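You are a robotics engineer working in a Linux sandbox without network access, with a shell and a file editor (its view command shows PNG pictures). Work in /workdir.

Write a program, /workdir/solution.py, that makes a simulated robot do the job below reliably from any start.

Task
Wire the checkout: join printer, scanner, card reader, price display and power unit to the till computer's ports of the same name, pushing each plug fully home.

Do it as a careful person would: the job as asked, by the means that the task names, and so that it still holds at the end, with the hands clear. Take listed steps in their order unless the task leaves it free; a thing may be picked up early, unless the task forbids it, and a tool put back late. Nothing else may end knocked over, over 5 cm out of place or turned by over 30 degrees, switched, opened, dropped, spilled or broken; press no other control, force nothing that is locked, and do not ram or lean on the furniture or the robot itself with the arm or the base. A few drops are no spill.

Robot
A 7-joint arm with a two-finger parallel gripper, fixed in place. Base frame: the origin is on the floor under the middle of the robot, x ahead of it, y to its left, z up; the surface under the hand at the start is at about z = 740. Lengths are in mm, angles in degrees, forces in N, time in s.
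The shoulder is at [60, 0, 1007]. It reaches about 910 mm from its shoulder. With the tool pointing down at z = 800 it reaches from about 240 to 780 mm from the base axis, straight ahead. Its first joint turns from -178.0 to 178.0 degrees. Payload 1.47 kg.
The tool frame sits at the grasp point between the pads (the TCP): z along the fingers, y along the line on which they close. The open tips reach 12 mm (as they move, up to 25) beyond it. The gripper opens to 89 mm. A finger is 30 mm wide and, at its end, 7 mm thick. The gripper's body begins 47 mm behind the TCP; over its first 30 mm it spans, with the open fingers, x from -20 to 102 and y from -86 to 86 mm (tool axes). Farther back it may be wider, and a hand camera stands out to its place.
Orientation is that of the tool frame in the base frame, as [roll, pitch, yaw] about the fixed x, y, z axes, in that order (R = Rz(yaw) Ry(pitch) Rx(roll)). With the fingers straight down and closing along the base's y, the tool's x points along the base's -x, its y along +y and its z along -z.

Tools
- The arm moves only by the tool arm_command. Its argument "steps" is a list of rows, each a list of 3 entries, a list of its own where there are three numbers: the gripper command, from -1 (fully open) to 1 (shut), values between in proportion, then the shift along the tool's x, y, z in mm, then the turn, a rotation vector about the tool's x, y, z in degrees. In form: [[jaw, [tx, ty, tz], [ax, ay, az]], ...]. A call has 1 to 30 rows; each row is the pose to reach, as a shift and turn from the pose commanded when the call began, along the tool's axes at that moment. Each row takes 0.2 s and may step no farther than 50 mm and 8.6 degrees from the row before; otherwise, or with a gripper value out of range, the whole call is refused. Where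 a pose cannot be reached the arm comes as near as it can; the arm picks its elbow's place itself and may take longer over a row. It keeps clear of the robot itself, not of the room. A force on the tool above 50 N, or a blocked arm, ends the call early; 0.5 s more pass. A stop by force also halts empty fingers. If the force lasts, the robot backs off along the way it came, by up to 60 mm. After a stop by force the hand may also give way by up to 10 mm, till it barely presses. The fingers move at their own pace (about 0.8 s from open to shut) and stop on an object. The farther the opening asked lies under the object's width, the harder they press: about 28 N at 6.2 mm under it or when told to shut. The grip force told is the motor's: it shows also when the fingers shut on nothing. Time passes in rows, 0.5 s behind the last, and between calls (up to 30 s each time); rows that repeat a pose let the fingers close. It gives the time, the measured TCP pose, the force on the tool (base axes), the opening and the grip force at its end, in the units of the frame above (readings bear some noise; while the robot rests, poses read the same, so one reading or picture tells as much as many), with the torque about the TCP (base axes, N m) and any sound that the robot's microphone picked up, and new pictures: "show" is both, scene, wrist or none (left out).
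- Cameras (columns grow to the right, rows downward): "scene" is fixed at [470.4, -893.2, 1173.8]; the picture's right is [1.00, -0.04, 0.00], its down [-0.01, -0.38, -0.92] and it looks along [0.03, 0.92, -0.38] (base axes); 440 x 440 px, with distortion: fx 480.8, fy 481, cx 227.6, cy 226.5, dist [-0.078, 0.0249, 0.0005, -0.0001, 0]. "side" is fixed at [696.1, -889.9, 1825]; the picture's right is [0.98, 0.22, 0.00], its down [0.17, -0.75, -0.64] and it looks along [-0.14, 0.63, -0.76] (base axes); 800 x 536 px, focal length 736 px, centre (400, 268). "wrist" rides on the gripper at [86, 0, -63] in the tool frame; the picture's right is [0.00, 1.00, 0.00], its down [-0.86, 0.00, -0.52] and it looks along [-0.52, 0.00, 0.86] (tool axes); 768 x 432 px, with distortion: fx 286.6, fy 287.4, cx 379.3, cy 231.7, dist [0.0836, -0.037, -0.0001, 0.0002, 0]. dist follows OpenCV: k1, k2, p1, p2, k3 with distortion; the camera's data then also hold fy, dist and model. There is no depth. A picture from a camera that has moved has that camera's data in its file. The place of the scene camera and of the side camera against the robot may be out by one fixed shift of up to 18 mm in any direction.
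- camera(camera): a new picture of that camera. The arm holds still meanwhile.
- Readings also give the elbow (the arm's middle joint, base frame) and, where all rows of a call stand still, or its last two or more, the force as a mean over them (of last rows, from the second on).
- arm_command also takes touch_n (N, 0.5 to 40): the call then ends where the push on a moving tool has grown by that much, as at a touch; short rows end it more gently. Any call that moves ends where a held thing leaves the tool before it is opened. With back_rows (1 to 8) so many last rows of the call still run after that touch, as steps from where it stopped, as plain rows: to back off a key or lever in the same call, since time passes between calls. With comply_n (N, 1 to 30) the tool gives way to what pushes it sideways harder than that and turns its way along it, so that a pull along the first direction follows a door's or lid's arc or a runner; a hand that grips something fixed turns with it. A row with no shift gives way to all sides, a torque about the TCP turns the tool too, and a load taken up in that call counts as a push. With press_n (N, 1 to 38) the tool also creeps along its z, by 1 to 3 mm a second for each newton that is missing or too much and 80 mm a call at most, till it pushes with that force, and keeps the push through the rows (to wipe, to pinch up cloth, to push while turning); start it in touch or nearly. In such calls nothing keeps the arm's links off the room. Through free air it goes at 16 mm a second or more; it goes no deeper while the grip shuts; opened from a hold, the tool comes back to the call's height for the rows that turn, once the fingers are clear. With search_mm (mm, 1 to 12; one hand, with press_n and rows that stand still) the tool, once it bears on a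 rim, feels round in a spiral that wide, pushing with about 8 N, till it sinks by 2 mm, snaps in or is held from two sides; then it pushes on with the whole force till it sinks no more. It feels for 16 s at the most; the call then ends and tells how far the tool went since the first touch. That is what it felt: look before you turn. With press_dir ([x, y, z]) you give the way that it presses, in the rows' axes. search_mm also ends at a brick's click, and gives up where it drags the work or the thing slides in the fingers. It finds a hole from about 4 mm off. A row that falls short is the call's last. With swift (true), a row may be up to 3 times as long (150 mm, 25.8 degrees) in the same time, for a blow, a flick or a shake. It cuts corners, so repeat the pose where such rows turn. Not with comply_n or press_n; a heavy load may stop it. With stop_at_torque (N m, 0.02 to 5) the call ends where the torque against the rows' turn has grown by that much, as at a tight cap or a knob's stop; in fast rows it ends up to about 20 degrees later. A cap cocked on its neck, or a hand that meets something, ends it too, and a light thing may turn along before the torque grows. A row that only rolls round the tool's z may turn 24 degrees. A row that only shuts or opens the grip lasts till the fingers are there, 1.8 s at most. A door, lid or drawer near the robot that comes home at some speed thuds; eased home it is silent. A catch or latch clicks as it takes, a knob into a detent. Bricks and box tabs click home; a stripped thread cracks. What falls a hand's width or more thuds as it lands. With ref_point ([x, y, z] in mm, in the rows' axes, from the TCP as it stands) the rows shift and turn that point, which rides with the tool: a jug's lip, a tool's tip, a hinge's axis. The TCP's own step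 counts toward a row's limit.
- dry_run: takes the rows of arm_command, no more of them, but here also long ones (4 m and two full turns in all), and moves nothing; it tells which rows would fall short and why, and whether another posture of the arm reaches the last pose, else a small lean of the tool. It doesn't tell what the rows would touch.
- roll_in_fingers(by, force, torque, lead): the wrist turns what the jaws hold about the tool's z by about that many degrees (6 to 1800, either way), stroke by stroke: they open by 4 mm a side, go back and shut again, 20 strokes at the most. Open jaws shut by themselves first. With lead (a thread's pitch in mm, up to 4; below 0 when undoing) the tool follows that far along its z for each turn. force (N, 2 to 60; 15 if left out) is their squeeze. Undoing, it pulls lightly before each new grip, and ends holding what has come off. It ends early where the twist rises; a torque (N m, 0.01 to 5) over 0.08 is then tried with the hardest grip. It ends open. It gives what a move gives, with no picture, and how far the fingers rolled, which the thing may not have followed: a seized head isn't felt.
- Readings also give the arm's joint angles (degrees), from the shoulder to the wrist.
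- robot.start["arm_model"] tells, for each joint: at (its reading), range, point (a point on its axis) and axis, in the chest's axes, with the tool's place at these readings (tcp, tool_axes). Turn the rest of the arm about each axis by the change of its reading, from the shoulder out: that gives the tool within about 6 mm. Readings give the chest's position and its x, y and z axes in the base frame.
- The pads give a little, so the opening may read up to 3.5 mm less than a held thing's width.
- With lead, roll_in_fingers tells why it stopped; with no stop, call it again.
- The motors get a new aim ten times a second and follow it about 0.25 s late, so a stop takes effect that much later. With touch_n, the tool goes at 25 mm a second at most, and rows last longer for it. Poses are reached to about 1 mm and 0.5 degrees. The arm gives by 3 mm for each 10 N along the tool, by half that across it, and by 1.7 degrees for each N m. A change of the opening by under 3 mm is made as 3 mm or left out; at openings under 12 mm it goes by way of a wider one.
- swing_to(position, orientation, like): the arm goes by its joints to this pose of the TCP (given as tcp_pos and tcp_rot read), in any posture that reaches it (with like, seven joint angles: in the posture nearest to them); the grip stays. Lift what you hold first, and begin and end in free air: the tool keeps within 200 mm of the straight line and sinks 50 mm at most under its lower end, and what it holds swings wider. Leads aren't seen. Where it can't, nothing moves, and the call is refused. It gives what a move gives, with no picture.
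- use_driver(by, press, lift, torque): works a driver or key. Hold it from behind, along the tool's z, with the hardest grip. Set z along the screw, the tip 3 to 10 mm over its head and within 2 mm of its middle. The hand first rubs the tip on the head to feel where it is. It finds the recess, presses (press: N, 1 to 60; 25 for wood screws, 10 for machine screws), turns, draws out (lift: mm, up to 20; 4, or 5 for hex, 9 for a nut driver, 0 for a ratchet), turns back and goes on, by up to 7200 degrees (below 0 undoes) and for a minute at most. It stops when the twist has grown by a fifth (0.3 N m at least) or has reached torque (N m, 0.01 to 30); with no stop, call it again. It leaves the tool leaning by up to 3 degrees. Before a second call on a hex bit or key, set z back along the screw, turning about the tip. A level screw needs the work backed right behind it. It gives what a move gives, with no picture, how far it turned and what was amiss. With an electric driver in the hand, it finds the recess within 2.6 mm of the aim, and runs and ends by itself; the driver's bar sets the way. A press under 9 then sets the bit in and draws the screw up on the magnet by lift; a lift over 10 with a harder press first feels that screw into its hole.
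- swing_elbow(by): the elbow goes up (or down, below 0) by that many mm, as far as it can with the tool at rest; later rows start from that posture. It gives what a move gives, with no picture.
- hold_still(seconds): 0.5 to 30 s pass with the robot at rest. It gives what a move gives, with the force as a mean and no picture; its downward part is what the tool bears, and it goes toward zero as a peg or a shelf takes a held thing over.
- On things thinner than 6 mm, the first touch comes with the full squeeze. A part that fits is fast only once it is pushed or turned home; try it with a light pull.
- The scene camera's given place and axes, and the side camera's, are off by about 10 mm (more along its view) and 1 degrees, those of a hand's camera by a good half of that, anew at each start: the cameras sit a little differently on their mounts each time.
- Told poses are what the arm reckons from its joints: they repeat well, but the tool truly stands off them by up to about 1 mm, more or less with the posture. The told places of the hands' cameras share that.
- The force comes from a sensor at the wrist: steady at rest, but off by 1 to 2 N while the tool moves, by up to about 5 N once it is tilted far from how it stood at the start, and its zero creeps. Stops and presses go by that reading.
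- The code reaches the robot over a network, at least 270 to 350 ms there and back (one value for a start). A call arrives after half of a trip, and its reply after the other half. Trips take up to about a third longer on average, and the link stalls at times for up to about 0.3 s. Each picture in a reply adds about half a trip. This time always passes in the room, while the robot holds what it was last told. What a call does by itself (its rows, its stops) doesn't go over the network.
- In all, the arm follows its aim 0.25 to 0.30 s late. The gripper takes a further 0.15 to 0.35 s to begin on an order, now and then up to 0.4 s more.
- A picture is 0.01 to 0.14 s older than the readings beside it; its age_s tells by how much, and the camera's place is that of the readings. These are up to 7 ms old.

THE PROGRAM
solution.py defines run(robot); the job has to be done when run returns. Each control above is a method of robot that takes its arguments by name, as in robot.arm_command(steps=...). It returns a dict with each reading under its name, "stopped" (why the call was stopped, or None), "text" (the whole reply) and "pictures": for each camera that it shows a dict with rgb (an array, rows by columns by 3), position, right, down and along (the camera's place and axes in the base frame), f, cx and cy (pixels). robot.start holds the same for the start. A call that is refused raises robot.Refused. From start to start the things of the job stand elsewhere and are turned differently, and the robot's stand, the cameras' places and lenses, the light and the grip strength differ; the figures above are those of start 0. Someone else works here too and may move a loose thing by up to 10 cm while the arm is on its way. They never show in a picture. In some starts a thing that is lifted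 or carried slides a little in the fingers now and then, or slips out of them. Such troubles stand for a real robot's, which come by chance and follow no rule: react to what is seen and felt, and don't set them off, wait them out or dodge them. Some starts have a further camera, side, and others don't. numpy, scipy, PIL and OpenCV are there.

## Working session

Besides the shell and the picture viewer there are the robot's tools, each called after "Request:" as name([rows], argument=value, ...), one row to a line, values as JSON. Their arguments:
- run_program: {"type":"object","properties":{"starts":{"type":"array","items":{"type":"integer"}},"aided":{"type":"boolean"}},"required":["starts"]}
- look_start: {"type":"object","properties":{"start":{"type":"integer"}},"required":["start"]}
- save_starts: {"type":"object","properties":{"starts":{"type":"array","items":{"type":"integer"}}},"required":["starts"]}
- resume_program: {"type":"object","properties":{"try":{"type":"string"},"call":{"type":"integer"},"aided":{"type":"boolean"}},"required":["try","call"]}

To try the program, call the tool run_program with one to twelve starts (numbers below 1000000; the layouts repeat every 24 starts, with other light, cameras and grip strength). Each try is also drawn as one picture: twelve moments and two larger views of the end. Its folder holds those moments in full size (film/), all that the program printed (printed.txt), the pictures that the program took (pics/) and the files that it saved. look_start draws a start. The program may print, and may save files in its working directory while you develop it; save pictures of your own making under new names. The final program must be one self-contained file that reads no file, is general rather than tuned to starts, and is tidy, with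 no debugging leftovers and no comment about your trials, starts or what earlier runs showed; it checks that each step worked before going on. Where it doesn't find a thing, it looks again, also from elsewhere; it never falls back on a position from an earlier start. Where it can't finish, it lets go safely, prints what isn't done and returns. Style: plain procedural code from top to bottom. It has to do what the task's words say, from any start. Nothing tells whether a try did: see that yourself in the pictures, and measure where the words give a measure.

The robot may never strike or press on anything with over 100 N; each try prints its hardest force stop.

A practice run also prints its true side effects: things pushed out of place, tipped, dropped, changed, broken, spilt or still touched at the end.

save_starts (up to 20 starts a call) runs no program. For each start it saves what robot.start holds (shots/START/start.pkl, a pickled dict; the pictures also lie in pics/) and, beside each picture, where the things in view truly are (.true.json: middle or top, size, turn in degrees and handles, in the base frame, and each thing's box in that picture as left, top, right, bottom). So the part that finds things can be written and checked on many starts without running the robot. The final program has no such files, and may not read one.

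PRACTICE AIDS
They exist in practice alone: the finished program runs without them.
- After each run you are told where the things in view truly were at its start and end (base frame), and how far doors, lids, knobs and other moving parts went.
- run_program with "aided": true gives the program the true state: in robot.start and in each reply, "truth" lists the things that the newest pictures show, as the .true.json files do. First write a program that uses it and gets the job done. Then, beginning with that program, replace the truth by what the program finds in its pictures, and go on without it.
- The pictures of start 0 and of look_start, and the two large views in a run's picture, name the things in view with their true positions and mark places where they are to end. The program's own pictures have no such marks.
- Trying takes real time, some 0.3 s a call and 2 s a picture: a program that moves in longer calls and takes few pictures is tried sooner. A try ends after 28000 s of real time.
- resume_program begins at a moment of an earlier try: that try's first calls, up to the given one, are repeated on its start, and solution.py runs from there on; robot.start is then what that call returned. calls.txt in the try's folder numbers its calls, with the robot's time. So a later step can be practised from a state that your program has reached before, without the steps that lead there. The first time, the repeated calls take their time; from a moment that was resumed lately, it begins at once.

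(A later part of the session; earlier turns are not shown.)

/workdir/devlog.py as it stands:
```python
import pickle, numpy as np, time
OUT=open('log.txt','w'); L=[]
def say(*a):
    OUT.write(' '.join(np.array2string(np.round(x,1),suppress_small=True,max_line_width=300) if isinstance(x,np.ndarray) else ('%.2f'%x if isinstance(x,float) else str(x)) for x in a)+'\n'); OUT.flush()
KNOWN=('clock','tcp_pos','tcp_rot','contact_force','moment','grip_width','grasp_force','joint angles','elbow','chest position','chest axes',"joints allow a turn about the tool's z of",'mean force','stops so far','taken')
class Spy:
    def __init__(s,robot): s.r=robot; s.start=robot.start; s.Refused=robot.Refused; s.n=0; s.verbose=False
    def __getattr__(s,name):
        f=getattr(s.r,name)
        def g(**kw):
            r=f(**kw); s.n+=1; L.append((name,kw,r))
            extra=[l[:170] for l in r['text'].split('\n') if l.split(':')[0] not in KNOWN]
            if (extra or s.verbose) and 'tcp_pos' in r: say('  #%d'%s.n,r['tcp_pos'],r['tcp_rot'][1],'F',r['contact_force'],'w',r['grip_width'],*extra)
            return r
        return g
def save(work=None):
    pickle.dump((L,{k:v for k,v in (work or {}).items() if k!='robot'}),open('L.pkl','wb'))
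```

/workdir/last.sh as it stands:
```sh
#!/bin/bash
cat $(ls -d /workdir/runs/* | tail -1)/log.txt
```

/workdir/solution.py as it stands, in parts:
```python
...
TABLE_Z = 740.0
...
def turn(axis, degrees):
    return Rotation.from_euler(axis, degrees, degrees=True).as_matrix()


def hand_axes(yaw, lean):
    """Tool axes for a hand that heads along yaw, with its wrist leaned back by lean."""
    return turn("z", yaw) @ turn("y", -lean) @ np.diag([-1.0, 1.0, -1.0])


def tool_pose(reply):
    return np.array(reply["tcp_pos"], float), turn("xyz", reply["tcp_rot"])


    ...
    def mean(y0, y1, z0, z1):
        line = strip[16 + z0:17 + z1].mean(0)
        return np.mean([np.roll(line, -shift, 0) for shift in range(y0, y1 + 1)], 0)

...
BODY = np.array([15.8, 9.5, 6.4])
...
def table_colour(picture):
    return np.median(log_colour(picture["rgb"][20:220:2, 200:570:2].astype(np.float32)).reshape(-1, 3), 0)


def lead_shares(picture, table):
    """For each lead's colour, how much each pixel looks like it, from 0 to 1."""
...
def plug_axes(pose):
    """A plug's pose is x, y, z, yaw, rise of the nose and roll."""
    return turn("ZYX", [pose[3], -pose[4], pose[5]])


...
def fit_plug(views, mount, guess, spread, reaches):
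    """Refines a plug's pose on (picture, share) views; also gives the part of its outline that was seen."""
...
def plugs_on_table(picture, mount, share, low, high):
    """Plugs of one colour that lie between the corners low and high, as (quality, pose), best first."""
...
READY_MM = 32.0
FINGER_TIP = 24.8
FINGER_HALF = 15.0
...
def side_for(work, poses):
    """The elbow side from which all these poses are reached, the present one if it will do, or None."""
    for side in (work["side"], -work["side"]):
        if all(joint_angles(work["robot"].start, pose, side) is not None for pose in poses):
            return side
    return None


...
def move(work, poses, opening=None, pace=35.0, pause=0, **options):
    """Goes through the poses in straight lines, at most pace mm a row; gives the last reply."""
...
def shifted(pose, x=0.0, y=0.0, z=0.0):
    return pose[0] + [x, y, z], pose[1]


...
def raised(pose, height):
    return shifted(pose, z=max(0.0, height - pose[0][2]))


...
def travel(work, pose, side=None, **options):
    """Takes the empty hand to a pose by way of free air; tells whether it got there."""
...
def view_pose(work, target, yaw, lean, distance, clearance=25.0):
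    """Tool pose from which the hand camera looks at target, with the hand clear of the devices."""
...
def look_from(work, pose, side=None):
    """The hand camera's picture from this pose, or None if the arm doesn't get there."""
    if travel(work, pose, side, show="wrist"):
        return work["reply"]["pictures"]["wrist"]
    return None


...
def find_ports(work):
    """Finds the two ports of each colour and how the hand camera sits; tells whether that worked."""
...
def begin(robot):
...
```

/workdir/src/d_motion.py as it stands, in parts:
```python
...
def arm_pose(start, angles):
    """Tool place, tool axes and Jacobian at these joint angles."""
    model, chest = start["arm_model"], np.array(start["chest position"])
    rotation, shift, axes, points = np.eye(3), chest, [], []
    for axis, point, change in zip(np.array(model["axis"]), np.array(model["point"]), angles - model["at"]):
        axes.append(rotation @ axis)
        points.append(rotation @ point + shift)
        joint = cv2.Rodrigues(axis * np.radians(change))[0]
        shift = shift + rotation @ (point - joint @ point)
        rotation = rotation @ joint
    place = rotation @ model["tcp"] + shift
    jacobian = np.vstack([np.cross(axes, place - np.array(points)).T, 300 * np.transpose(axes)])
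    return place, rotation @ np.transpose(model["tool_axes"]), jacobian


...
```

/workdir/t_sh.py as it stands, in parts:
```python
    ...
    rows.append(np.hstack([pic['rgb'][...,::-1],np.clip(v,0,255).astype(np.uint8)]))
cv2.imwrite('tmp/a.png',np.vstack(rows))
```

```bash
cd /workdir; cat > src/f_hand.py <<'EOF'


NOSE = {"blue": 9.0, "green": 9.0, "yellow": 13.0, "white": 9.0, "red": 10.0}
CARRY_Z = 803.0


def grip_pose(plug, lean, back=0.0, gap=1.5):
    """Tool pose that takes a lying plug by its sides, with the fingers behind its front."""
    sine, cosine = np.sin(np.radians(lean)), np.cos(np.radians(lean))
    ahead = BODY[0] - 4 - back - FINGER_TIP * sine - FINGER_HALF * cosine
    place = plug[:3] + ahead * turn("z", plug[3])[:, 0]
    place[2] = TABLE_Z + gap + FINGER_TIP * cosine + FINGER_HALF * sine
    return place, hand_axes(plug[3], lean)


def hold_of(tool, plug):
    """How a plug sits in the hand: its middle in the tool's axes, and the hand's lean against it."""
    nose = tool[1].T @ plug_axes(plug)[:, 0]
    return tool[1].T @ (plug[:3] - tool[0]), np.degrees(np.arctan2(nose[2], -nose[0])) % 360


def tool_for(hold, middle, yaw=0.0):
    """Tool pose that brings the held plug level to this place."""
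    axes = hand_axes(yaw, hold[1])
    return middle - axes @ hold[0], axes


def held_plug(tool, hold):
    yaw, drop, roll = Rotation.from_matrix(tool[1] @ hand_axes(0, hold[1]).T).as_euler("ZYX", degrees=True)
    return np.r_[tool[0] + tool[1] @ hold[0], yaw, -drop, roll]


def seat_of(port, out=0.0):
    """Middle of a plug that is home in this port, or that much further out."""
    return port["place"] - [BODY[0] + out, 0, 0]


def view_of(work, picture, colour):
    return picture, lead_shares(picture, work["table"])[colour]


def measure_hold(work, colour, hold):
    """The hold as the newest picture shows it, and the part of the plug's outline that was seen."""
    tool = tool_pose(work["reply"])
    view = view_of(work, work["reply"]["pictures"]["wrist"], colour)
    plug, seen = fit_plug([view], work["mount"], held_plug(tool, hold), np.array([3, 3, 3, 0.2, 6, 0.2]), (6, 3, 1.5))
    return hold_of(tool, plug), seen
EOF
sed -i 's/ % 360$//; s/np.arctan2(nose\[2\], -nose\[0\])/np.arctan2(nose[2], -nose[0])/' src/f_hand.py
cat > exp.py <<'EOF'


import sys; sys.path.insert(0,'/workdir')
from devlog import *
def tr(work,colour,near):
    T=[t for t in work['reply'].get('truth',[]) if t['name']==colour+' plug']
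    if not T: return None
    t=min(T,key=lambda t:np.linalg.norm(near[:3]-t['centre'])); return np.r_[t['centre'],t['yaw']+90,t['tilt']]
def run(robot):
    robot=Spy(robot); work=begin(robot)
    ok=find_ports(work)
    say(ok,robot.n,work['reply']['clock'],np.round(work['mount'],2).tolist())
    say(np.array([p['place'] for p in work['ports']]).T)
    ys=[p['place'][1] for p in work['ports']]
    for colour in ('blue','yellow','red','white','green'):
      ports=[p for p in work['ports'] if p['colour']==colour]
      for n in range(2):
        found=[]
        for y in (np.mean(ys)-work['side']*180,np.mean(ys)+work['side']*180):
            pic=look_from(work,(np.array([500,y,990.]),hand_axes(0,0)))
            work.setdefault('table',table_colour(pic))
            for q,p in plugs_on_table(pic,work['mount'],view_of(work,pic,colour)[1],(300,ys[0]-90),(work['face_x']-12,ys[-1]+150)):
                if q>1.5 and not any(o['done'] and np.linalg.norm(p[:2]-seat_of(o)[:2])<45 for o in ports): found.append((q,p))
        found.sort(key=lambda f:-f[0]); plugs=[]
        for q,p in found:
            if all(np.linalg.norm(p[:2]-o[:2])>20 for o in plugs): plugs.append(p)
        plugs=sorted(plugs[:2-n],key=lambda p:p[1]); say(colour,n,*plugs)
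        if len(plugs)<2-n: break
        if n==0:
            k=int(np.linalg.norm(seat_of(ports[1])-plugs[0][:3])<np.linalg.norm(seat_of(ports[0])-plugs[1][:3])); plug,port=plugs[k],ports[k]
        else: plug,port=plugs[0],[p for p in ports if not p['done']][0]
        for lean in (15,20,25,30,10):
            g=grip_pose(plug,lean); hold=hold_of(g,plug); look=view_pose(work,plug[:3],plug[3],lean-10,170,15)
            side=side_for(work,[g,shifted(g,z=50),tool_for(hold,seat_of(port,-6)),tool_for(hold,seat_of(port,40)+[0,0,32])])
            if side: break
        say('lean',lean,side,hold[1],port['place'])
        if not side: break
        if not travel(work,shifted(g,z=40),side,show='wrist'): say('not there')
        v=view_of(work,work['reply']['pictures']['wrist'],colour)
        plug,seen=fit_plug([v],work['mount'],plug,np.array([6,6,.3,10,1,1]),(8,4,2)); say('hover',plug,seen,tr(work,colour,plug))
        g=grip_pose(plug,lean)
        move(work,[shifted(g,z=18)]); move(work,[g],touch_n=4,pace=5)
        move(work,[work['aim']],0.0,show='wrist')
        tool=tool_pose(work['reply']); hold=hold_of(tool,plug); say('grip',work['reply']['grip_width'],hold[0],hold[1])
        hold,seen=measure_hold(work,colour,hold); say('  ',hold[0],hold[1],seen)
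        over=tool_for(hold,seat_of(port,30)+[0,0,32])
        move(work,[raised(work['aim'],over[0][2]),over],pace=20,show='wrist')
        hold,seen=measure_hold(work,colour,hold); p=held_plug(tool_pose(work['reply']),hold); say('  ',hold[0],hold[1],seen,p,tr(work,colour,p))
        move(work,[tool_for(hold,seat_of(port,38))],pace=10,show='wrist')
        h2,seen=measure_hold(work,colour,hold); say('  ',h2[0],h2[1],seen)
        move(work,[tool_for(hold,seat_of(port,NOSE[colour]+2))],pace=10)
        work['heard']=[]; prof=[]
        for k in range(24):
            r=move(work,[shifted(work['aim'],x=1.5)],pace=1.5)
            d=held_plug(tool_pose(r),hold)[:3]-seat_of(port); prof.append('%.1f:%.0f,%.0f,%.0f'%(d[0],*r['contact_force']))
            if work['heard'] or r['stopped'] or r['contact_force'][0]<-32: break
        say('   ',*prof,d)
        if not work['heard']:
            move(work,[shifted(work['aim'],x=-10)])
            r=move(work,[work['aim']],pause=2,press_n=25,press_dir=(work['aim'][1].T@[1,0,0]).tolist(),search_mm=5)
            say('search',held_plug(tool_pose(r),hold)[:3]-seat_of(port))
        move(work,[work['aim']],READY_MM); port['done']=True
        r=move(work,[shifted(work['aim'],x=-5,z=40)],show='wrist'); say('home',tr(work,colour,seat_of(port)),robot.n)
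    save(work)
EOF
cat src/[a-f]*.py exp.py > solution.py
```

```text
(no output)
```

Request:
run_program(starts=[3], aided=true)

```text
start 3: the program ran to its end; ended at 335 s after 154 calls; force stops 0; side effects: none; picture: runs/009_start3/film.png
truly, at the start (base frame, mm): blue lead middle [553.0, 194.0, 743.0]; blue plug middle [627.0, 299.0, 746.0], turned -57.0 degrees; blue plug middle [679.0, 218.0, 746.0], turned -57.0 degrees; green lead middle [511.0, -177.0, 743.0]; green plug middle [640.0, -189.0, 746.0], turned -118.0 degrees; green plug middle [595.0, -274.0, 746.0], turned -118.0 degrees; yellow lead middle [531.0, 66.0, 743.0]; yellow plug middle [632.0, 147.0, 746.0], turned -73.0 degrees; yellow plug middle [660.0, 55.0, 746.0], turned -73.0 degrees; white lead middle [511.0, -398.0, 743.0]; white plug middle [621.0, -332.0, 746.0], turned -81.0 degrees; white plug middle [636.0, -426.0, 746.0], turned -81.0 degrees; red lead middle [497.0, -63.0, 743.0]; red plug middle [621.0, -33.0, 746.0], turned -97.0 degrees; red plug middle [609.0, -128.0, 746.0], turned -102.0 degrees
truly, at the end (base frame, mm): blue lead middle [620.0, -100.0, 758.0]; blue plug middle [652.0, 92.0, 746.0], turned -55.0 degrees; blue plug middle [701.0, -192.0, 760.0], turned -33.0 degrees; green lead middle [511.0, -178.0, 743.0]; green plug middle [639.0, -190.0, 746.0], turned -114.0 degrees; green plug middle [595.0, -274.0, 746.0], turned -118.0 degrees; yellow lead middle [614.0, -157.0, 764.0]; yellow plug middle [664.0, -145.0, 748.0], turned 100.0 degrees; yellow plug middle [698.0, -225.0, 770.0], turned -90.0 degrees; white lead middle [675.0, -164.0, 788.0]; white plug middle [696.0, -81.0, 771.0], turned -90.0 degrees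; white plug middle [695.0, -321.0, 770.0], turned -101.0 degrees; red lead middle [498.0, -68.0, 743.0]; red plug middle [621.0, -35.0, 746.0], turned -93.0 degrees; red plug middle [604.0, -160.0, 746.0], turned -118.0 degrees
```

```bash
cd /workdir; ./last.sh
```

```text
True 17 55.30 [4.72, -6.25, 4.24, -0.07, -0.24, 0.2]
[[ 714.2  713.7  714.1  714.2  714.1  714.5  714.4  714.3  714.   714. ]
 [-422.4 -325.4 -225.4 -127.4  -81.3  -35.2   11.1   57.3  155.4  285.4]
 [ 771.1  771.5  771.2  771.   771.   770.7  770.7  770.8  770.9  771.1]]
blue 0 [681.3 218.4 746.5  34.5  -0.1  -0.2] [629.5 299.8 746.5  33.8  -0.    0.2]
lean 15 -1 15.01 [714.  285.4 771.1]
hover [629.6 300.5 746.5  32.6   0.6   0.2] 1.00 [627. 299. 746.  33.  90.]
grip 19.20 [-3.4 -0.4 24.4] 14.64
   [-3.9 -0.5 24.8] 14.66 0.85
   [-4.3 -0.2 25.1] 13.99 0.90 [669.  285.8 803.    0.1   0.6   0.2] [665. 286. 804.   0.  89.]
   [-4.3 -0.1 25.5] 15.16 0.76
  #37 [690.0, 286.0, 793.5] 13.60 F [-9.4, -3.3, 1.0] w 18.80 heard: snap
    -9.3:-0,-0,-0 -7.9:-1,0,-0 -6.9:-0,-0,-1 -5.9:-3,-0,-2 -4.9:-4,0,-2 -4.5:-6,-0,-1 -4.0:-9,-1,-0 -3.0:-10,-2,-0 -2.2:-13,-3,1 -1.6:-15,-4,3 1.9:-9,-3,1 [ 1.9  0.4 -1.1]
home [696. 285. 771.   0.  88.] 39
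blue 1 [682.2 219.6 746.5  34.4  -0.   -0.2]
lean 15 -1 15.04 [714.3  57.3 770.8]
hover [681.2 218.9 746.5  32.4   0.4  -0.2] 1.00 [679. 218. 746.  33.  90.]
grip 19.20 [-2.8  0.4 23.7] 14.51
   [-3.4 -0.5 24.2] 13.94 0.93
   [-4.  -0.2 24.8] 13.47 0.88 [669.9  58.3 801.5  -0.    0.4  -0.1] [666.  58. 802.   0.  89.]
   [-4.6 -0.3 24.1] 10.04 0.76
  #58 [690.9, 57.9, 793.2] 12.70 F [-9.7, -1.8, 1.2] w 18.80 heard: snap
    -9.0:-0,0,-0 -7.7:-0,0,0 -6.0:-2,-0,-0 -5.7:-3,-0,-0 -4.5:-6,-1,1 -4.5:-8,-2,0 -3.1:-9,-2,2 -2.6:-12,-2,1 -2.2:-15,-2,2 1.8:-10,-2,1 [ 1.8  0.3 -0.9]
home [696.  58. 771.   0.  88.] 60
yellow 0 [661.9  55.5 746.5  17.3  -0.1  -0.2] [633.8 147.4 746.5  17.2  -0.2  -0.2]
lean 15 -1 15.16 [714.5 -35.2 770.7]
hover [632.8 147.4 746.6  16.6   0.3  -0.4] 1.00 [632. 147. 746.  17.  90.]
grip 19.20 [-1.7  0.9 23.9] 14.83
   [-1.9 -0.2 23.7] 14.44 0.90
   [-1.7  0.8 28.7] 10.08 0.54 [670.7 -35.  797.6  -0.1   4.5   0.1] [671. -35. 795.   1. 110.]
   [-3.6  0.2 30.7] 7.50 0.73
  #75 [687.0, -36.3, 798.2] 10.10 F [-0.4, -0.3, -0.1] w 0.00 stopped in row 1: the held thing left the tool; the commanded pose is now the measured one
    -12.8:-1,1,0 -12.0:-3,0,0 -12.0:-6,-0,2 -11.4:-9,-0,0 -9.6:-6,1,-2 -5.0:-0,-0,-0 [-5.  -0.3 -0.5]
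  #77 [694.6, -37.7, 795.7] 9.90 F [-8.2, 2.0, 3.9] w 0.00 the tool went since the first touch: [0.1, -2.3, -2.6]
search [ 2.5 -1.6 -3. ]
home [673. -40. 746. -27.  90.] 79
yellow 1 [662.   55.6 746.5  18.7  -0.1  -0.1]
lean 15 -1 15.13 [ 714.1 -225.4  771.2]
hover [660.9  55.  746.6  17.7   0.3  -0.3] 0.88 [660.  55. 746.  18.  90.]
grip 19.20 [-1.6  2.1 23. ] 14.93
   [-1.8 -0.1 22.8] 14.92 0.46
  #86 [661.2, -228.0, 823.9] 15.20 F [0.0, 0.4, -0.2] w 18.80 heard: pop, pop
   [-1.3 -0.  23. ] 15.24 0.39 [ 668.5 -228.1  802.    -0.4   -0.     0. ] [ 668. -228.  802.    0.   89.]
   [-1.7 -0.  23.9] 16.65 0.63
    -12.7:-0,-0,-0 -12.3:-3,-0,0 -12.3:-7,0,1 -12.3:-13,1,3 -12.4:-16,2,3 -12.4:-22,3,5 -12.4:-25,2,5 -12.3:-28,3,6 -11.4:-31,3,6 -11.0:-33,4,6 [-11.   -3.3  -2.6]
  #100 [693.3, -224.8, 792.3] 12.90 F [-1.8, -0.1, 0.2] w 18.80 the tool went since the first touch: [13.2, 3.5, 1.6] heard: snap stopped in row 3: it sank and bears again, or is held from two sides; the commanded pose is now the measured one
search [ 1.5  0.6 -1.1]
home [ 698. -225.  770.    0.   89.] 102
red 0 [624.  -35.  746.5  -2.6   0.1  -0.1]
white 0 [ 639.1 -427.9  746.5    7.3    0.    -0. ] [ 624.1 -332.7  746.5    6.    -0.    -0.1]
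lean 15 1 14.99 [ 713.7 -325.4  771.5]
hover [ 640.2 -426.6  746.7    8.8    0.6   -0.1] 0.98 [ 636. -426.  746.    9.   90.]
grip 19.20 [-2.9  0.4 24.4] 14.42
   [-3.1 -0.2 24.8] 14.28 0.66
   [-2.6 -0.  24.8] 13.00 0.61 [ 667.2 -326.   803.6   -0.     1.2   -0.1] [ 663. -326.  804.    0.   89.]
   [-3.1 -0.2 25.2] 15.00 0.54
  #126 [692.8, -325.2, 794.2] 12.50 F [-13.1, 4.1, 0.2] w 18.80 heard: snap
    -9.3:-0,0,0 -7.8:-0,0,0 -6.7:-0,0,0 -5.7:-1,-0,-1 -4.5:-4,0,-2 -4.1:-7,1,-1 -3.6:-9,2,-0 -2.2:-11,3,0 -1.8:-14,5,1 -1.4:-16,5,1 -1.0:-18,6,2 2.8:-13,4,0 [ 2.8  0.4 -0.9]
home [ 696. -325.  771.    0.   88.] 128
white 1 [ 624.4 -334.6  746.5    1.8    0.     0.1]
lean 15 1 14.99 [714.1 -81.3 771. ]
hover [ 624.  -330.5  746.5    3.6    0.2   -0. ] 0.83 [ 621. -330.  746.    3.   90.]
grip 18.80 [-2.7  0.5 24.7] 14.48
   [-4.4 -0.1 25.3] 13.13 0.39
   [-4.7 -0.1 26.1] 12.46 0.71 [668.5 -81.5 802.5  -0.1   0.8   0.2] [664. -81. 803.   0.  89.]
   [-5.6  0.  26.1] 13.53 0.44
  #150 [691.4, -81.2, 795.0] 11.40 F [-17.6, 2.7, 2.5] w 18.80 heard: snap
    -9.2:-0,-0,-0 -7.7:-0,-1,0 -6.3:-1,-0,0 -5.5:-2,-0,-1 -4.6:-4,0,-2 -3.7:-7,0,-1 -3.4:-8,2,-1 -2.2:-11,1,-0 -1.8:-13,2,1 -1.4:-16,2,2 -1.1:-19,4,3 1.3:-16,3,2 2.9:-18,3,2 [ 2.9  0.  -0.6]
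home [696. -81. 771.   0.  87.] 152
green 0 [ 597.2 -275.2  746.5  -26.6    0.     0.1]
```

```bash
cd /workdir; cat > mont.py <<'EOF'
import sys,pickle,cv2,numpy as np
run=sys.argv[1]; sc=float(sys.argv[2]); cols=int(sys.argv[3])
L,W=pickle.load(open(f'runs/{run}/L.pkl','rb'))
have=[i+1 for i,(n,kw,r) in enumerate(L) if 'wrist' in r.get('pictures',{})]
if len(sys.argv)==4: print(have); sys.exit()
if sys.argv[4]=='high':
    lo,hi=(int(a) for a in sys.argv[5:7])
    ks=[k for k in have if lo<=k<=hi and L[k-1][2]['pictures']['wrist']['position'][2]>1000]
else: ks=[min(have,key=lambda h:abs(h-int(a))) for a in sys.argv[4:]]
ims=[]
for k in ks:
    im=np.ascontiguousarray(L[k-1][2]['pictures']['wrist']['rgb'][::-1,::-1,::-1]); im=cv2.resize(im,None,fx=sc,fy=sc,interpolation=cv2.INTER_AREA)
    cv2.putText(im,str(k),(4,im.shape[0]-6),0,0.6,(255,255,0),2); ims.append(im)
while len(ims)%cols: ims.append(ims[0]*0)
cv2.imwrite('tmp/a.png',np.vstack([np.hstack(ims[i:i+cols]) for i in range(0,len(ims),cols)]))
EOF
python3 mont.py 009_start3 1 2; python3 mont.py 009_start3 0.8 3 61 62 63 66 67 79 80 82 86 103 106 154
```

```text
[2, 3, 4, 5, 6, 7, 8, 11, 12, 13, 14, 15, 16, 17, 18, 19, 20, 23, 24, 25, 39, 40, 41, 42, 45, 46, 47, 60, 61, 62, 63, 66, 67, 68, 79, 80, 81, 82, 85, 86, 87, 102, 103, 104, 105, 106, 108, 111, 112, 113, 128, 129, 130, 131, 134, 135, 136, 152, 153, 154]
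```

View /workdir/tmp/a.png

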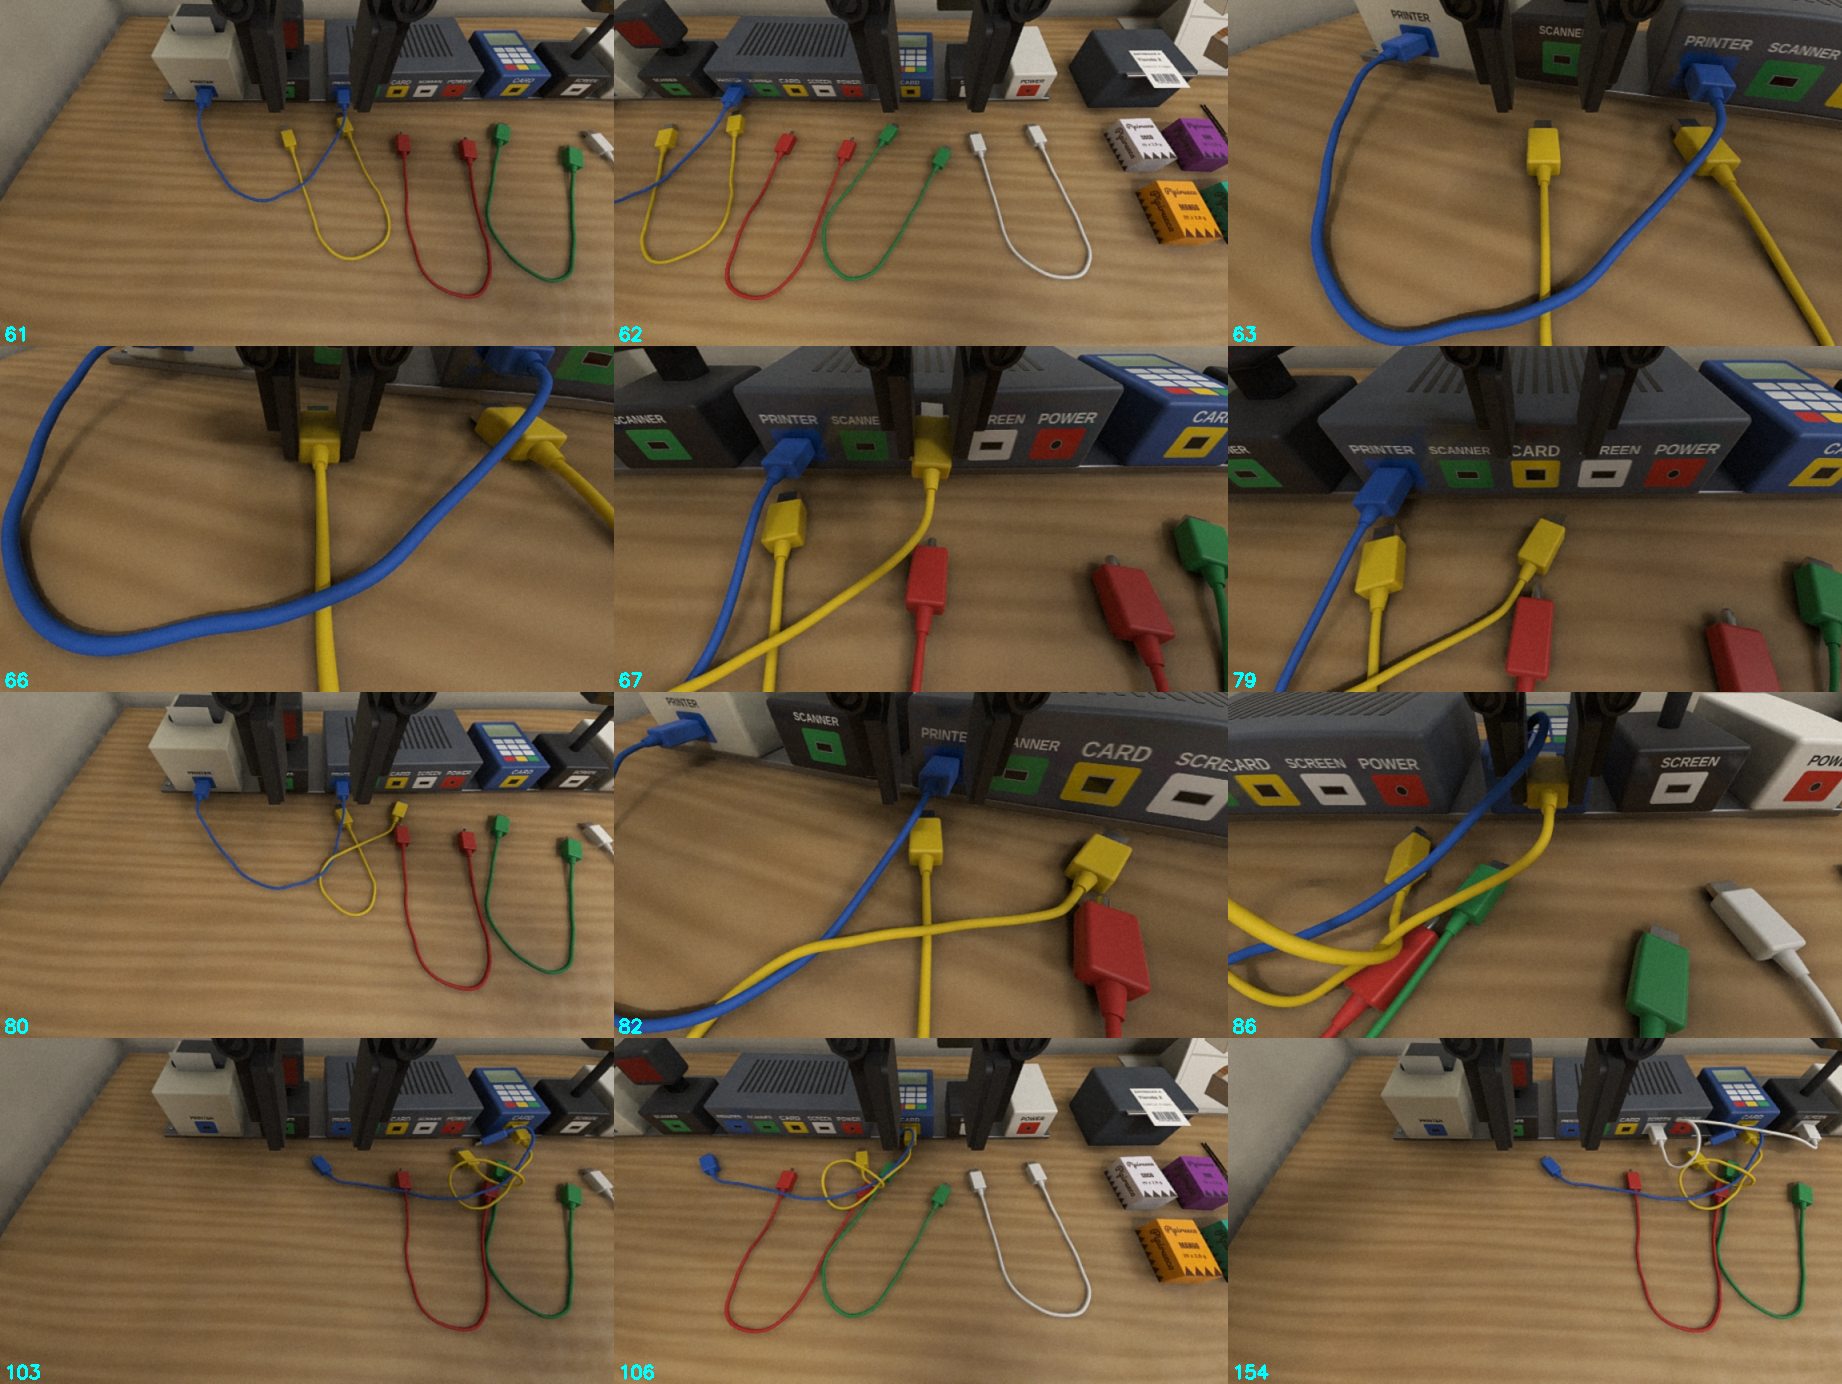

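```bash
cd /workdir && ls && wc -l src/*.py exp.py devlog.py && cat src/a_base.py src/b_ports.py src/c_plugs.py
```

```text
__pycache__
dev.py
devlog.py
exp.py
ik0.py
last.sh
lib0.py
mont.py
pics
runs
shots
solution.py
src
start0
t_col.py
t_find.py
t_fing.py
t_fit.py
t_ports.py
t_sh.py
tmp
   54 src/a_base.py
   61 src/b_ports.py
  143 src/c_plugs.py
  153 src/d_motion.py
   89 src/e_survey.py
   47 src/f_hand.py
   64 exp.py
   17 devlog.py
  628 total
import cv2
import numpy as np
from scipy.optimize import least_squares
from scipy.spatial.transform import Rotation

TABLE_Z = 740.0
PORT_Z = 771.0
PATCH = np.array([16.0, 12.0])
HOLE = {"blue": (6.7, 2.7), "green": (6.7, 2.7), "yellow": (6.6, 4.6), "white": (7.8, 2.9), "red": (3.2, 3.2)}


def turn(axis, degrees):
    return Rotation.from_euler(axis, degrees, degrees=True).as_matrix()


def hand_axes(yaw, lean):
    """Tool axes for a hand that heads along yaw, with its wrist leaned back by lean."""
    return turn("z", yaw) @ turn("y", -lean) @ np.diag([-1.0, 1.0, -1.0])


def tool_pose(reply):
    return np.array(reply["tcp_pos"], float), turn("xyz", reply["tcp_rot"])


def camera_pose(picture, mount):
    axes = np.array([picture["right"], picture["down"], picture["along"]], float).T
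    place = np.array(picture["position"], float) + axes @ mount[:3]
    return place, axes @ cv2.Rodrigues(np.radians(mount[3:]))[0]


def to_pixels(picture, local):
    """Pixels of points that are given in the camera's axes."""
    depth = np.maximum(local[..., 2], 1e-3)
    x, y = local[..., 0] / depth, local[..., 1] / depth
    k1, k2, p1, p2 = picture.get("dist", np.zeros(5))[:4]
    r2 = np.minimum(x * x + y * y, 2.6)
    gain = 1 + k1 * r2 + k2 * r2 * r2
    u = x * gain + 2 * p1 * x * y + p2 * (r2 + 2 * x * x)
    v = y * gain + p1 * (r2 + 2 * y * y) + 2 * p2 * x * y
    return np.stack([picture["f"] * u + picture["cx"], picture.get("fy", picture["f"]) * v + picture["cy"]], -1)


def project(picture, mount, points):
    place, axes = camera_pose(picture, mount)
    return to_pixels(picture, (points - place) @ axes)


def sample(image, pixels, outside=0.0):
    pixels = np.clip(pixels, -1e4, 1e4).astype(np.float32)
    return cv2.remap(image, pixels[..., 0], pixels[..., 1], cv2.INTER_LINEAR, borderValue=(outside,) * 4)


def plane_points(middle, right, down, columns, rows):
    return middle + columns[None, :, None] * np.array(right) + rows[:, None, None] * np.array(down)


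def colour_name(rgb):
    hue, saturation, _ = cv2.cvtColor(np.float32([[rgb]]), cv2.COLOR_RGB2HSV)[0, 0]
    if 180 < hue < 280 and saturation > 0.25:
        return "blue"
    if saturation < 0.5 and not (70 < hue < 180 and saturation > 0.3):
        return "white"
    return "red" if hue < 24 or hue > 280 else "yellow" if hue < 65 else "green"


def ports_in_plane(picture, mount, x):
    """Coloured patches with a dark hole on the upright plane at x, as (score, y, colour)."""
    ys, zs = np.arange(-650.0, 650.0), np.arange(-16.0, 17.0)
    points = plane_points(np.array([x, 0, PORT_Z]), [0, 1, 0], [0, 0, -1], ys, zs)
    strip = sample(picture["rgb"].astype(np.float32), project(picture, mount, points), np.nan)

    def mean(y0, y1, z0, z1):
        line = strip[16 + z0:17 + z1].mean(0)
        return np.mean([np.roll(line, -shift, 0) for shift in range(y0, y1 + 1)], 0)

    inner = [mean(-13, -10, -8, 8), mean(10, 13, -8, 8), mean(-11, 11, -10, -7), mean(-11, 11, 7, 10)]
    outer = [mean(-22, -19, -8, 8), mean(19, 22, -8, 8), mean(-11, 11, -16, -14), mean(-11, 11, 14, 16)]
    patch, hole = np.mean(inner, 0), mean(-1, 1, -1, 1)
    steps = [np.linalg.norm(a - b, axis=1) for a, b in zip(inner, outer)]
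    uneven = np.mean([np.linalg.norm(a - patch, axis=1) for a in inner], 0)
    score = np.min(steps + [patch.max(1) - hole.max(1)], 0) - uneven
    score = np.nan_to_num(score / (np.linalg.norm(patch, axis=1) + 20))
    peaks = np.flatnonzero((score > 0.05) & (score == cv2.dilate(score[None], np.ones((1, 41)))[0]))
    return [(score[i], ys[i], colour_name(patch[i])) for i in peaks]


def find_port_row(picture, mount):
    """The plane in which the picture shows most ports, and those ports."""
    planes = [(x, ports_in_plane(picture, mount, x)) for x in np.arange(620.0, 820.0, 2.0)]
    return max(planes, key=lambda plane: sum(port[0] for port in plane[1]))


def port_pixel(picture, mount, colour, place, reach):
    """Pixel of the middle of the port that lies within reach of place, or None."""
    step = 0.25
    ys, zs = np.arange(-26, 26.1, step), np.arange(-22, 22.1, step)
    place = np.array(place, float)
    image = picture["rgb"].astype(np.float32)
    for span in (reach, 1.5):
        crop = sample(image, project(picture, mount, plane_points(place, [0, 1, 0], [0, 0, 1], ys, zs)), np.nan)
        shifts = np.arange(-span, span + 0.01, 0.05)
        for axis, (along, across, lines) in enumerate(((ys, zs, crop), (zs, ys, crop.transpose(1, 0, 2)))):
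            edges = []
            for half in (PATCH, HOLE[colour]):
                line = lines[np.abs(across) <= 0.75 * half[1 - axis]].mean(0)
                slope = np.linalg.norm(np.gradient(cv2.GaussianBlur(line, (1, 0), 0, sigmaY=2), axis=0), axis=1)
                edges += [np.interp(shifts + side * half[axis], along, slope) for side in (-1, 1)]
            edges = np.array(edges)
            if np.isnan(edges).any():
                return None
            best = np.argmax(np.sqrt(edges).sum(0))
            if span < reach and (edges[:, best].min() < 0.35 or abs(shifts[best]) > 1.2):
                return None
            place[1 + axis] += shifts[best]
    return project(picture, mount, place)


BODY = np.array([15.8, 9.5, 6.4])
ROUNDING = 1.5
LYING_Z = TABLE_Z + 6.5
TINT = {"blue": (-0.74, 0.98), "green": (-1.1, -0.23), "yellow": (-0.04, -1.2), "white": (-0.2, 0.34),
        "red": (0.96, 0.21)}


def log_colour(rgb):
    level = np.log(rgb + 4.0)
    return np.stack([level[..., 0] - level[..., 1], level[..., 2] - level[..., 1], level.mean(-1)], -1)


def table_colour(picture):
    return np.median(log_colour(picture["rgb"][20:220:2, 200:570:2].astype(np.float32)).reshape(-1, 3), 0)


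def lead_shares(picture, table):
    """For each lead's colour, how much each pixel looks like it, from 0 to 1."""
    colours = log_colour(cv2.GaussianBlur(picture["rgb"].astype(np.float32), (0, 0), 0.6)) - table
    shares = {}
    for name, tint in TINT.items():
        length = np.hypot(*tint)
        along = (colours[..., 0] * tint[0] + colours[..., 1] * tint[1]) / length
        aside = np.abs(colours[..., 0] * tint[1] - colours[..., 1] * tint[0]) / length
        if name == "white":
            share = np.clip(along / length * 2.2 - 0.3, 0, 1) * np.clip(2 - along / length / 1.1, 0, 1)
            share *= np.clip(2 - aside / 0.08, 0, 1) * np.clip((colours[..., 2] + 0.6) / 0.3, 0, 1)
            brightest = cv2.dilate(np.where(share > 0.5, colours[..., 2], -9).astype(np.float32), np.ones((25, 25)))
            share *= np.clip((colours[..., 2] - brightest + 0.75) / 0.3, 0, 1)
        else:
            low = 0.45 if name == "blue" else 0.25
            share = np.clip((along / length - low) / 0.35, 0, 1) * np.clip(2 - aside / (0.25 * np.abs(along) + 0.02), 0, 1)
        shares[name] = share.astype(np.float32)
    return shares


def plug_axes(pose):
    """A plug's pose is x, y, z, yaw, rise of the nose and roll."""
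    return turn("ZYX", [pose[3], -pose[4], pose[5]])


def plug_outline(picture, mount, pose):
    """Points on the outline of a plug's body and their outward directions, in the plug's axes."""
    axes = plug_axes(pose)
    eye = (camera_pose(picture, mount)[0] - pose[:3]) @ axes
    core = BODY - ROUNDING
    points, normals = [], []
    for run in range(3):
        a, b = (run + 1) % 3, (run + 2) % 3
        for side_a in (-1, 1):
            for side_b in (-1, 1):
                if (side_a * eye[a] > core[a]) == (side_b * eye[b] > core[b]):
                    continue
                edge = np.zeros((9 if run < 2 else 5, 3))
                edge[:, run] = np.linspace(-0.88, 0.88, len(edge)) * core[run]
                edge[:, a], edge[:, b] = side_a * core[a], side_b * core[b]
                normal = np.cross(np.eye(3)[run], edge - eye)
                normal /= np.linalg.norm(normal, axis=1, keepdims=True)
                normal *= np.sign(normal[:, [a]] * side_a + normal[:, [b]] * side_b)
                points.append(edge + ROUNDING * normal)
                normals.append(normal)
    points, normals = np.vstack(points), np.vstack(normals)
    rays = (points - eye) / np.linalg.norm(points - eye, axis=1, keepdims=True)
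    clear = np.ones(len(points), bool)
    for back, radius in ((17, 5.0), (21, 4.5), (26, 4.0), (31, 3.0), (36, 3.0)):
        clear &= np.linalg.norm(np.cross(rays, np.array([-back, 0, 0]) - eye), axis=1) > radius
    return points[clear], normals[clear]


def outline_marks(picture, mount, share, pose, reach):
    """Where the picture shows the plug's outline, searched within reach pixels of the expected one."""
    points, normals = plug_outline(picture, mount, pose)
    axes = plug_axes(pose)
    pixels = project(picture, mount, pose[:3] + points @ axes.T)
    outward = project(picture, mount, pose[:3] + (points + 0.1 * normals) @ axes.T) - pixels
    outward /= np.linalg.norm(outward, axis=1, keepdims=True)
    steps = np.arange(-reach - 3, reach + 3.1, 0.25)
    probes = pixels[:, None] + steps[None, :, None] * outward[:, None]
    inside = cv2.blur(sample(share, probes), (7, 1))
    drop = inside[:, :-16] - inside[:, 16:]
    colours = cv2.GaussianBlur(sample(picture["rgb"].astype(np.float32), probes), (0, 1), 2.5)
    slope = np.linalg.norm(np.gradient(colours, axis=1), axis=2)[:, 8:-8]
    steps = steps[8:-8]
    merit = np.maximum(drop, 0) * slope * (1 - 0.4 * (steps / (reach + 1)) ** 2)
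    best = np.clip(np.argmax(merit, 1), 1, len(steps) - 2)
    found = drop[np.arange(len(best)), best] > 0.3
    marks = pixels + steps[best, None] * outward
    return points[found], outward[found], marks[found], len(points)


def fit_plug(views, mount, guess, spread, reaches):
    """Refines a plug's pose on (picture, share) views; also gives the part of its outline that was seen."""
    pose = np.array(guess, float)
    for reach in reaches:
        marks = [outline_marks(picture, mount, share, pose, reach) for picture, share in views]

        def misses(trial):
            axes = plug_axes(trial)
            return np.concatenate([((project(picture, mount, trial[:3] + points @ axes.T) - seen) * outward).sum(1)
                                   for (picture, _), (points, outward, seen, _) in zip(views, marks)])

        def cost(trial):
            miss = misses(trial)
            scale = 0.3 + 0.15 * reach
            return np.r_[np.sign(miss) * scale * np.sqrt(np.log1p((miss / scale) ** 2)), (trial - guess) / spread]

        pose = least_squares(cost, pose, max_nfev=12).x
    return pose, np.sum(np.abs(misses(pose)) < 1.0) / sum(mark[3] for mark in marks)


def plug_likeness(picture, mount, share, pose):
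    """How well the colour fills a plug's body and its strain relief at this pose, and ends there."""
    axes = plug_axes(pose)
    body = np.array([[x, y, 6.0] for x in (-12, -6, 0, 6, 12) for y in (-6.5, 0, 6.5)])
    relief = np.array([[x, 0, 1.0] for x in (-20, -23, -26, -29, -32)])
    points, normals = plug_outline(picture, mount, pose)
    inside, behind, around = (sample(share, project(picture, mount, pose[:3] + part @ axes.T)[None]).mean()
                              for part in (body, relief, points + 3.0 * normals))
    return inside + 0.4 * behind - around


def plugs_on_table(picture, mount, share, low, high):
    """Plugs of one colour that lie between the corners low and high, as (quality, pose), best first."""
    xs, ys = np.arange(low[0], high[0]), np.arange(low[1], high[1])
    pixels = project(picture, mount, plane_points(np.array([0, 0, TABLE_Z + 9]), [0, 1, 0], [1, 0, 0], ys, xs))
    disc = cv2.getStructuringElement(cv2.MORPH_ELLIPSE, (19, 19)).astype(np.float32)
    filled = cv2.GaussianBlur(cv2.filter2D(sample(share, pixels), -1, disc / disc.sum()), (0, 0), 4)
    filled[cv2.blur(sample(share, pixels), (51, 51)) > 0.6] = 0
    peaks = np.argwhere((filled > 0.45) & (filled == cv2.dilate(filled, np.ones((17, 17)))))
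    plugs = []
    for row, column in sorted(peaks, key=lambda peak: -filled[tuple(peak)])[:10]:
        guesses = [np.array([xs[row] + np.cos(yaw) * ahead, ys[column] + np.sin(yaw) * ahead, LYING_Z, np.degrees(yaw), 0, 0])
                   for yaw in np.radians(np.arange(-180, 180, 12)) for ahead in (0, 4)]
        guess = max(guesses, key=lambda pose: plug_likeness(picture, mount, share, pose))
        pose, seen = fit_plug([(picture, share)], mount, guess, np.array([6, 6, 0.3, 12, 1, 1]), (5, 3, 2))
        likeness = plug_likeness(picture, mount, share, pose)
        if seen > 0.4 and likeness > 0.65:
            plugs.append((seen + likeness, pose))
    plugs.sort(key=lambda plug: -plug[0])
    return [plug for i, plug in enumerate(plugs)
            if all(np.linalg.norm(plug[1][:2] - better[1][:2]) > 18 for better in plugs[:i])]
```

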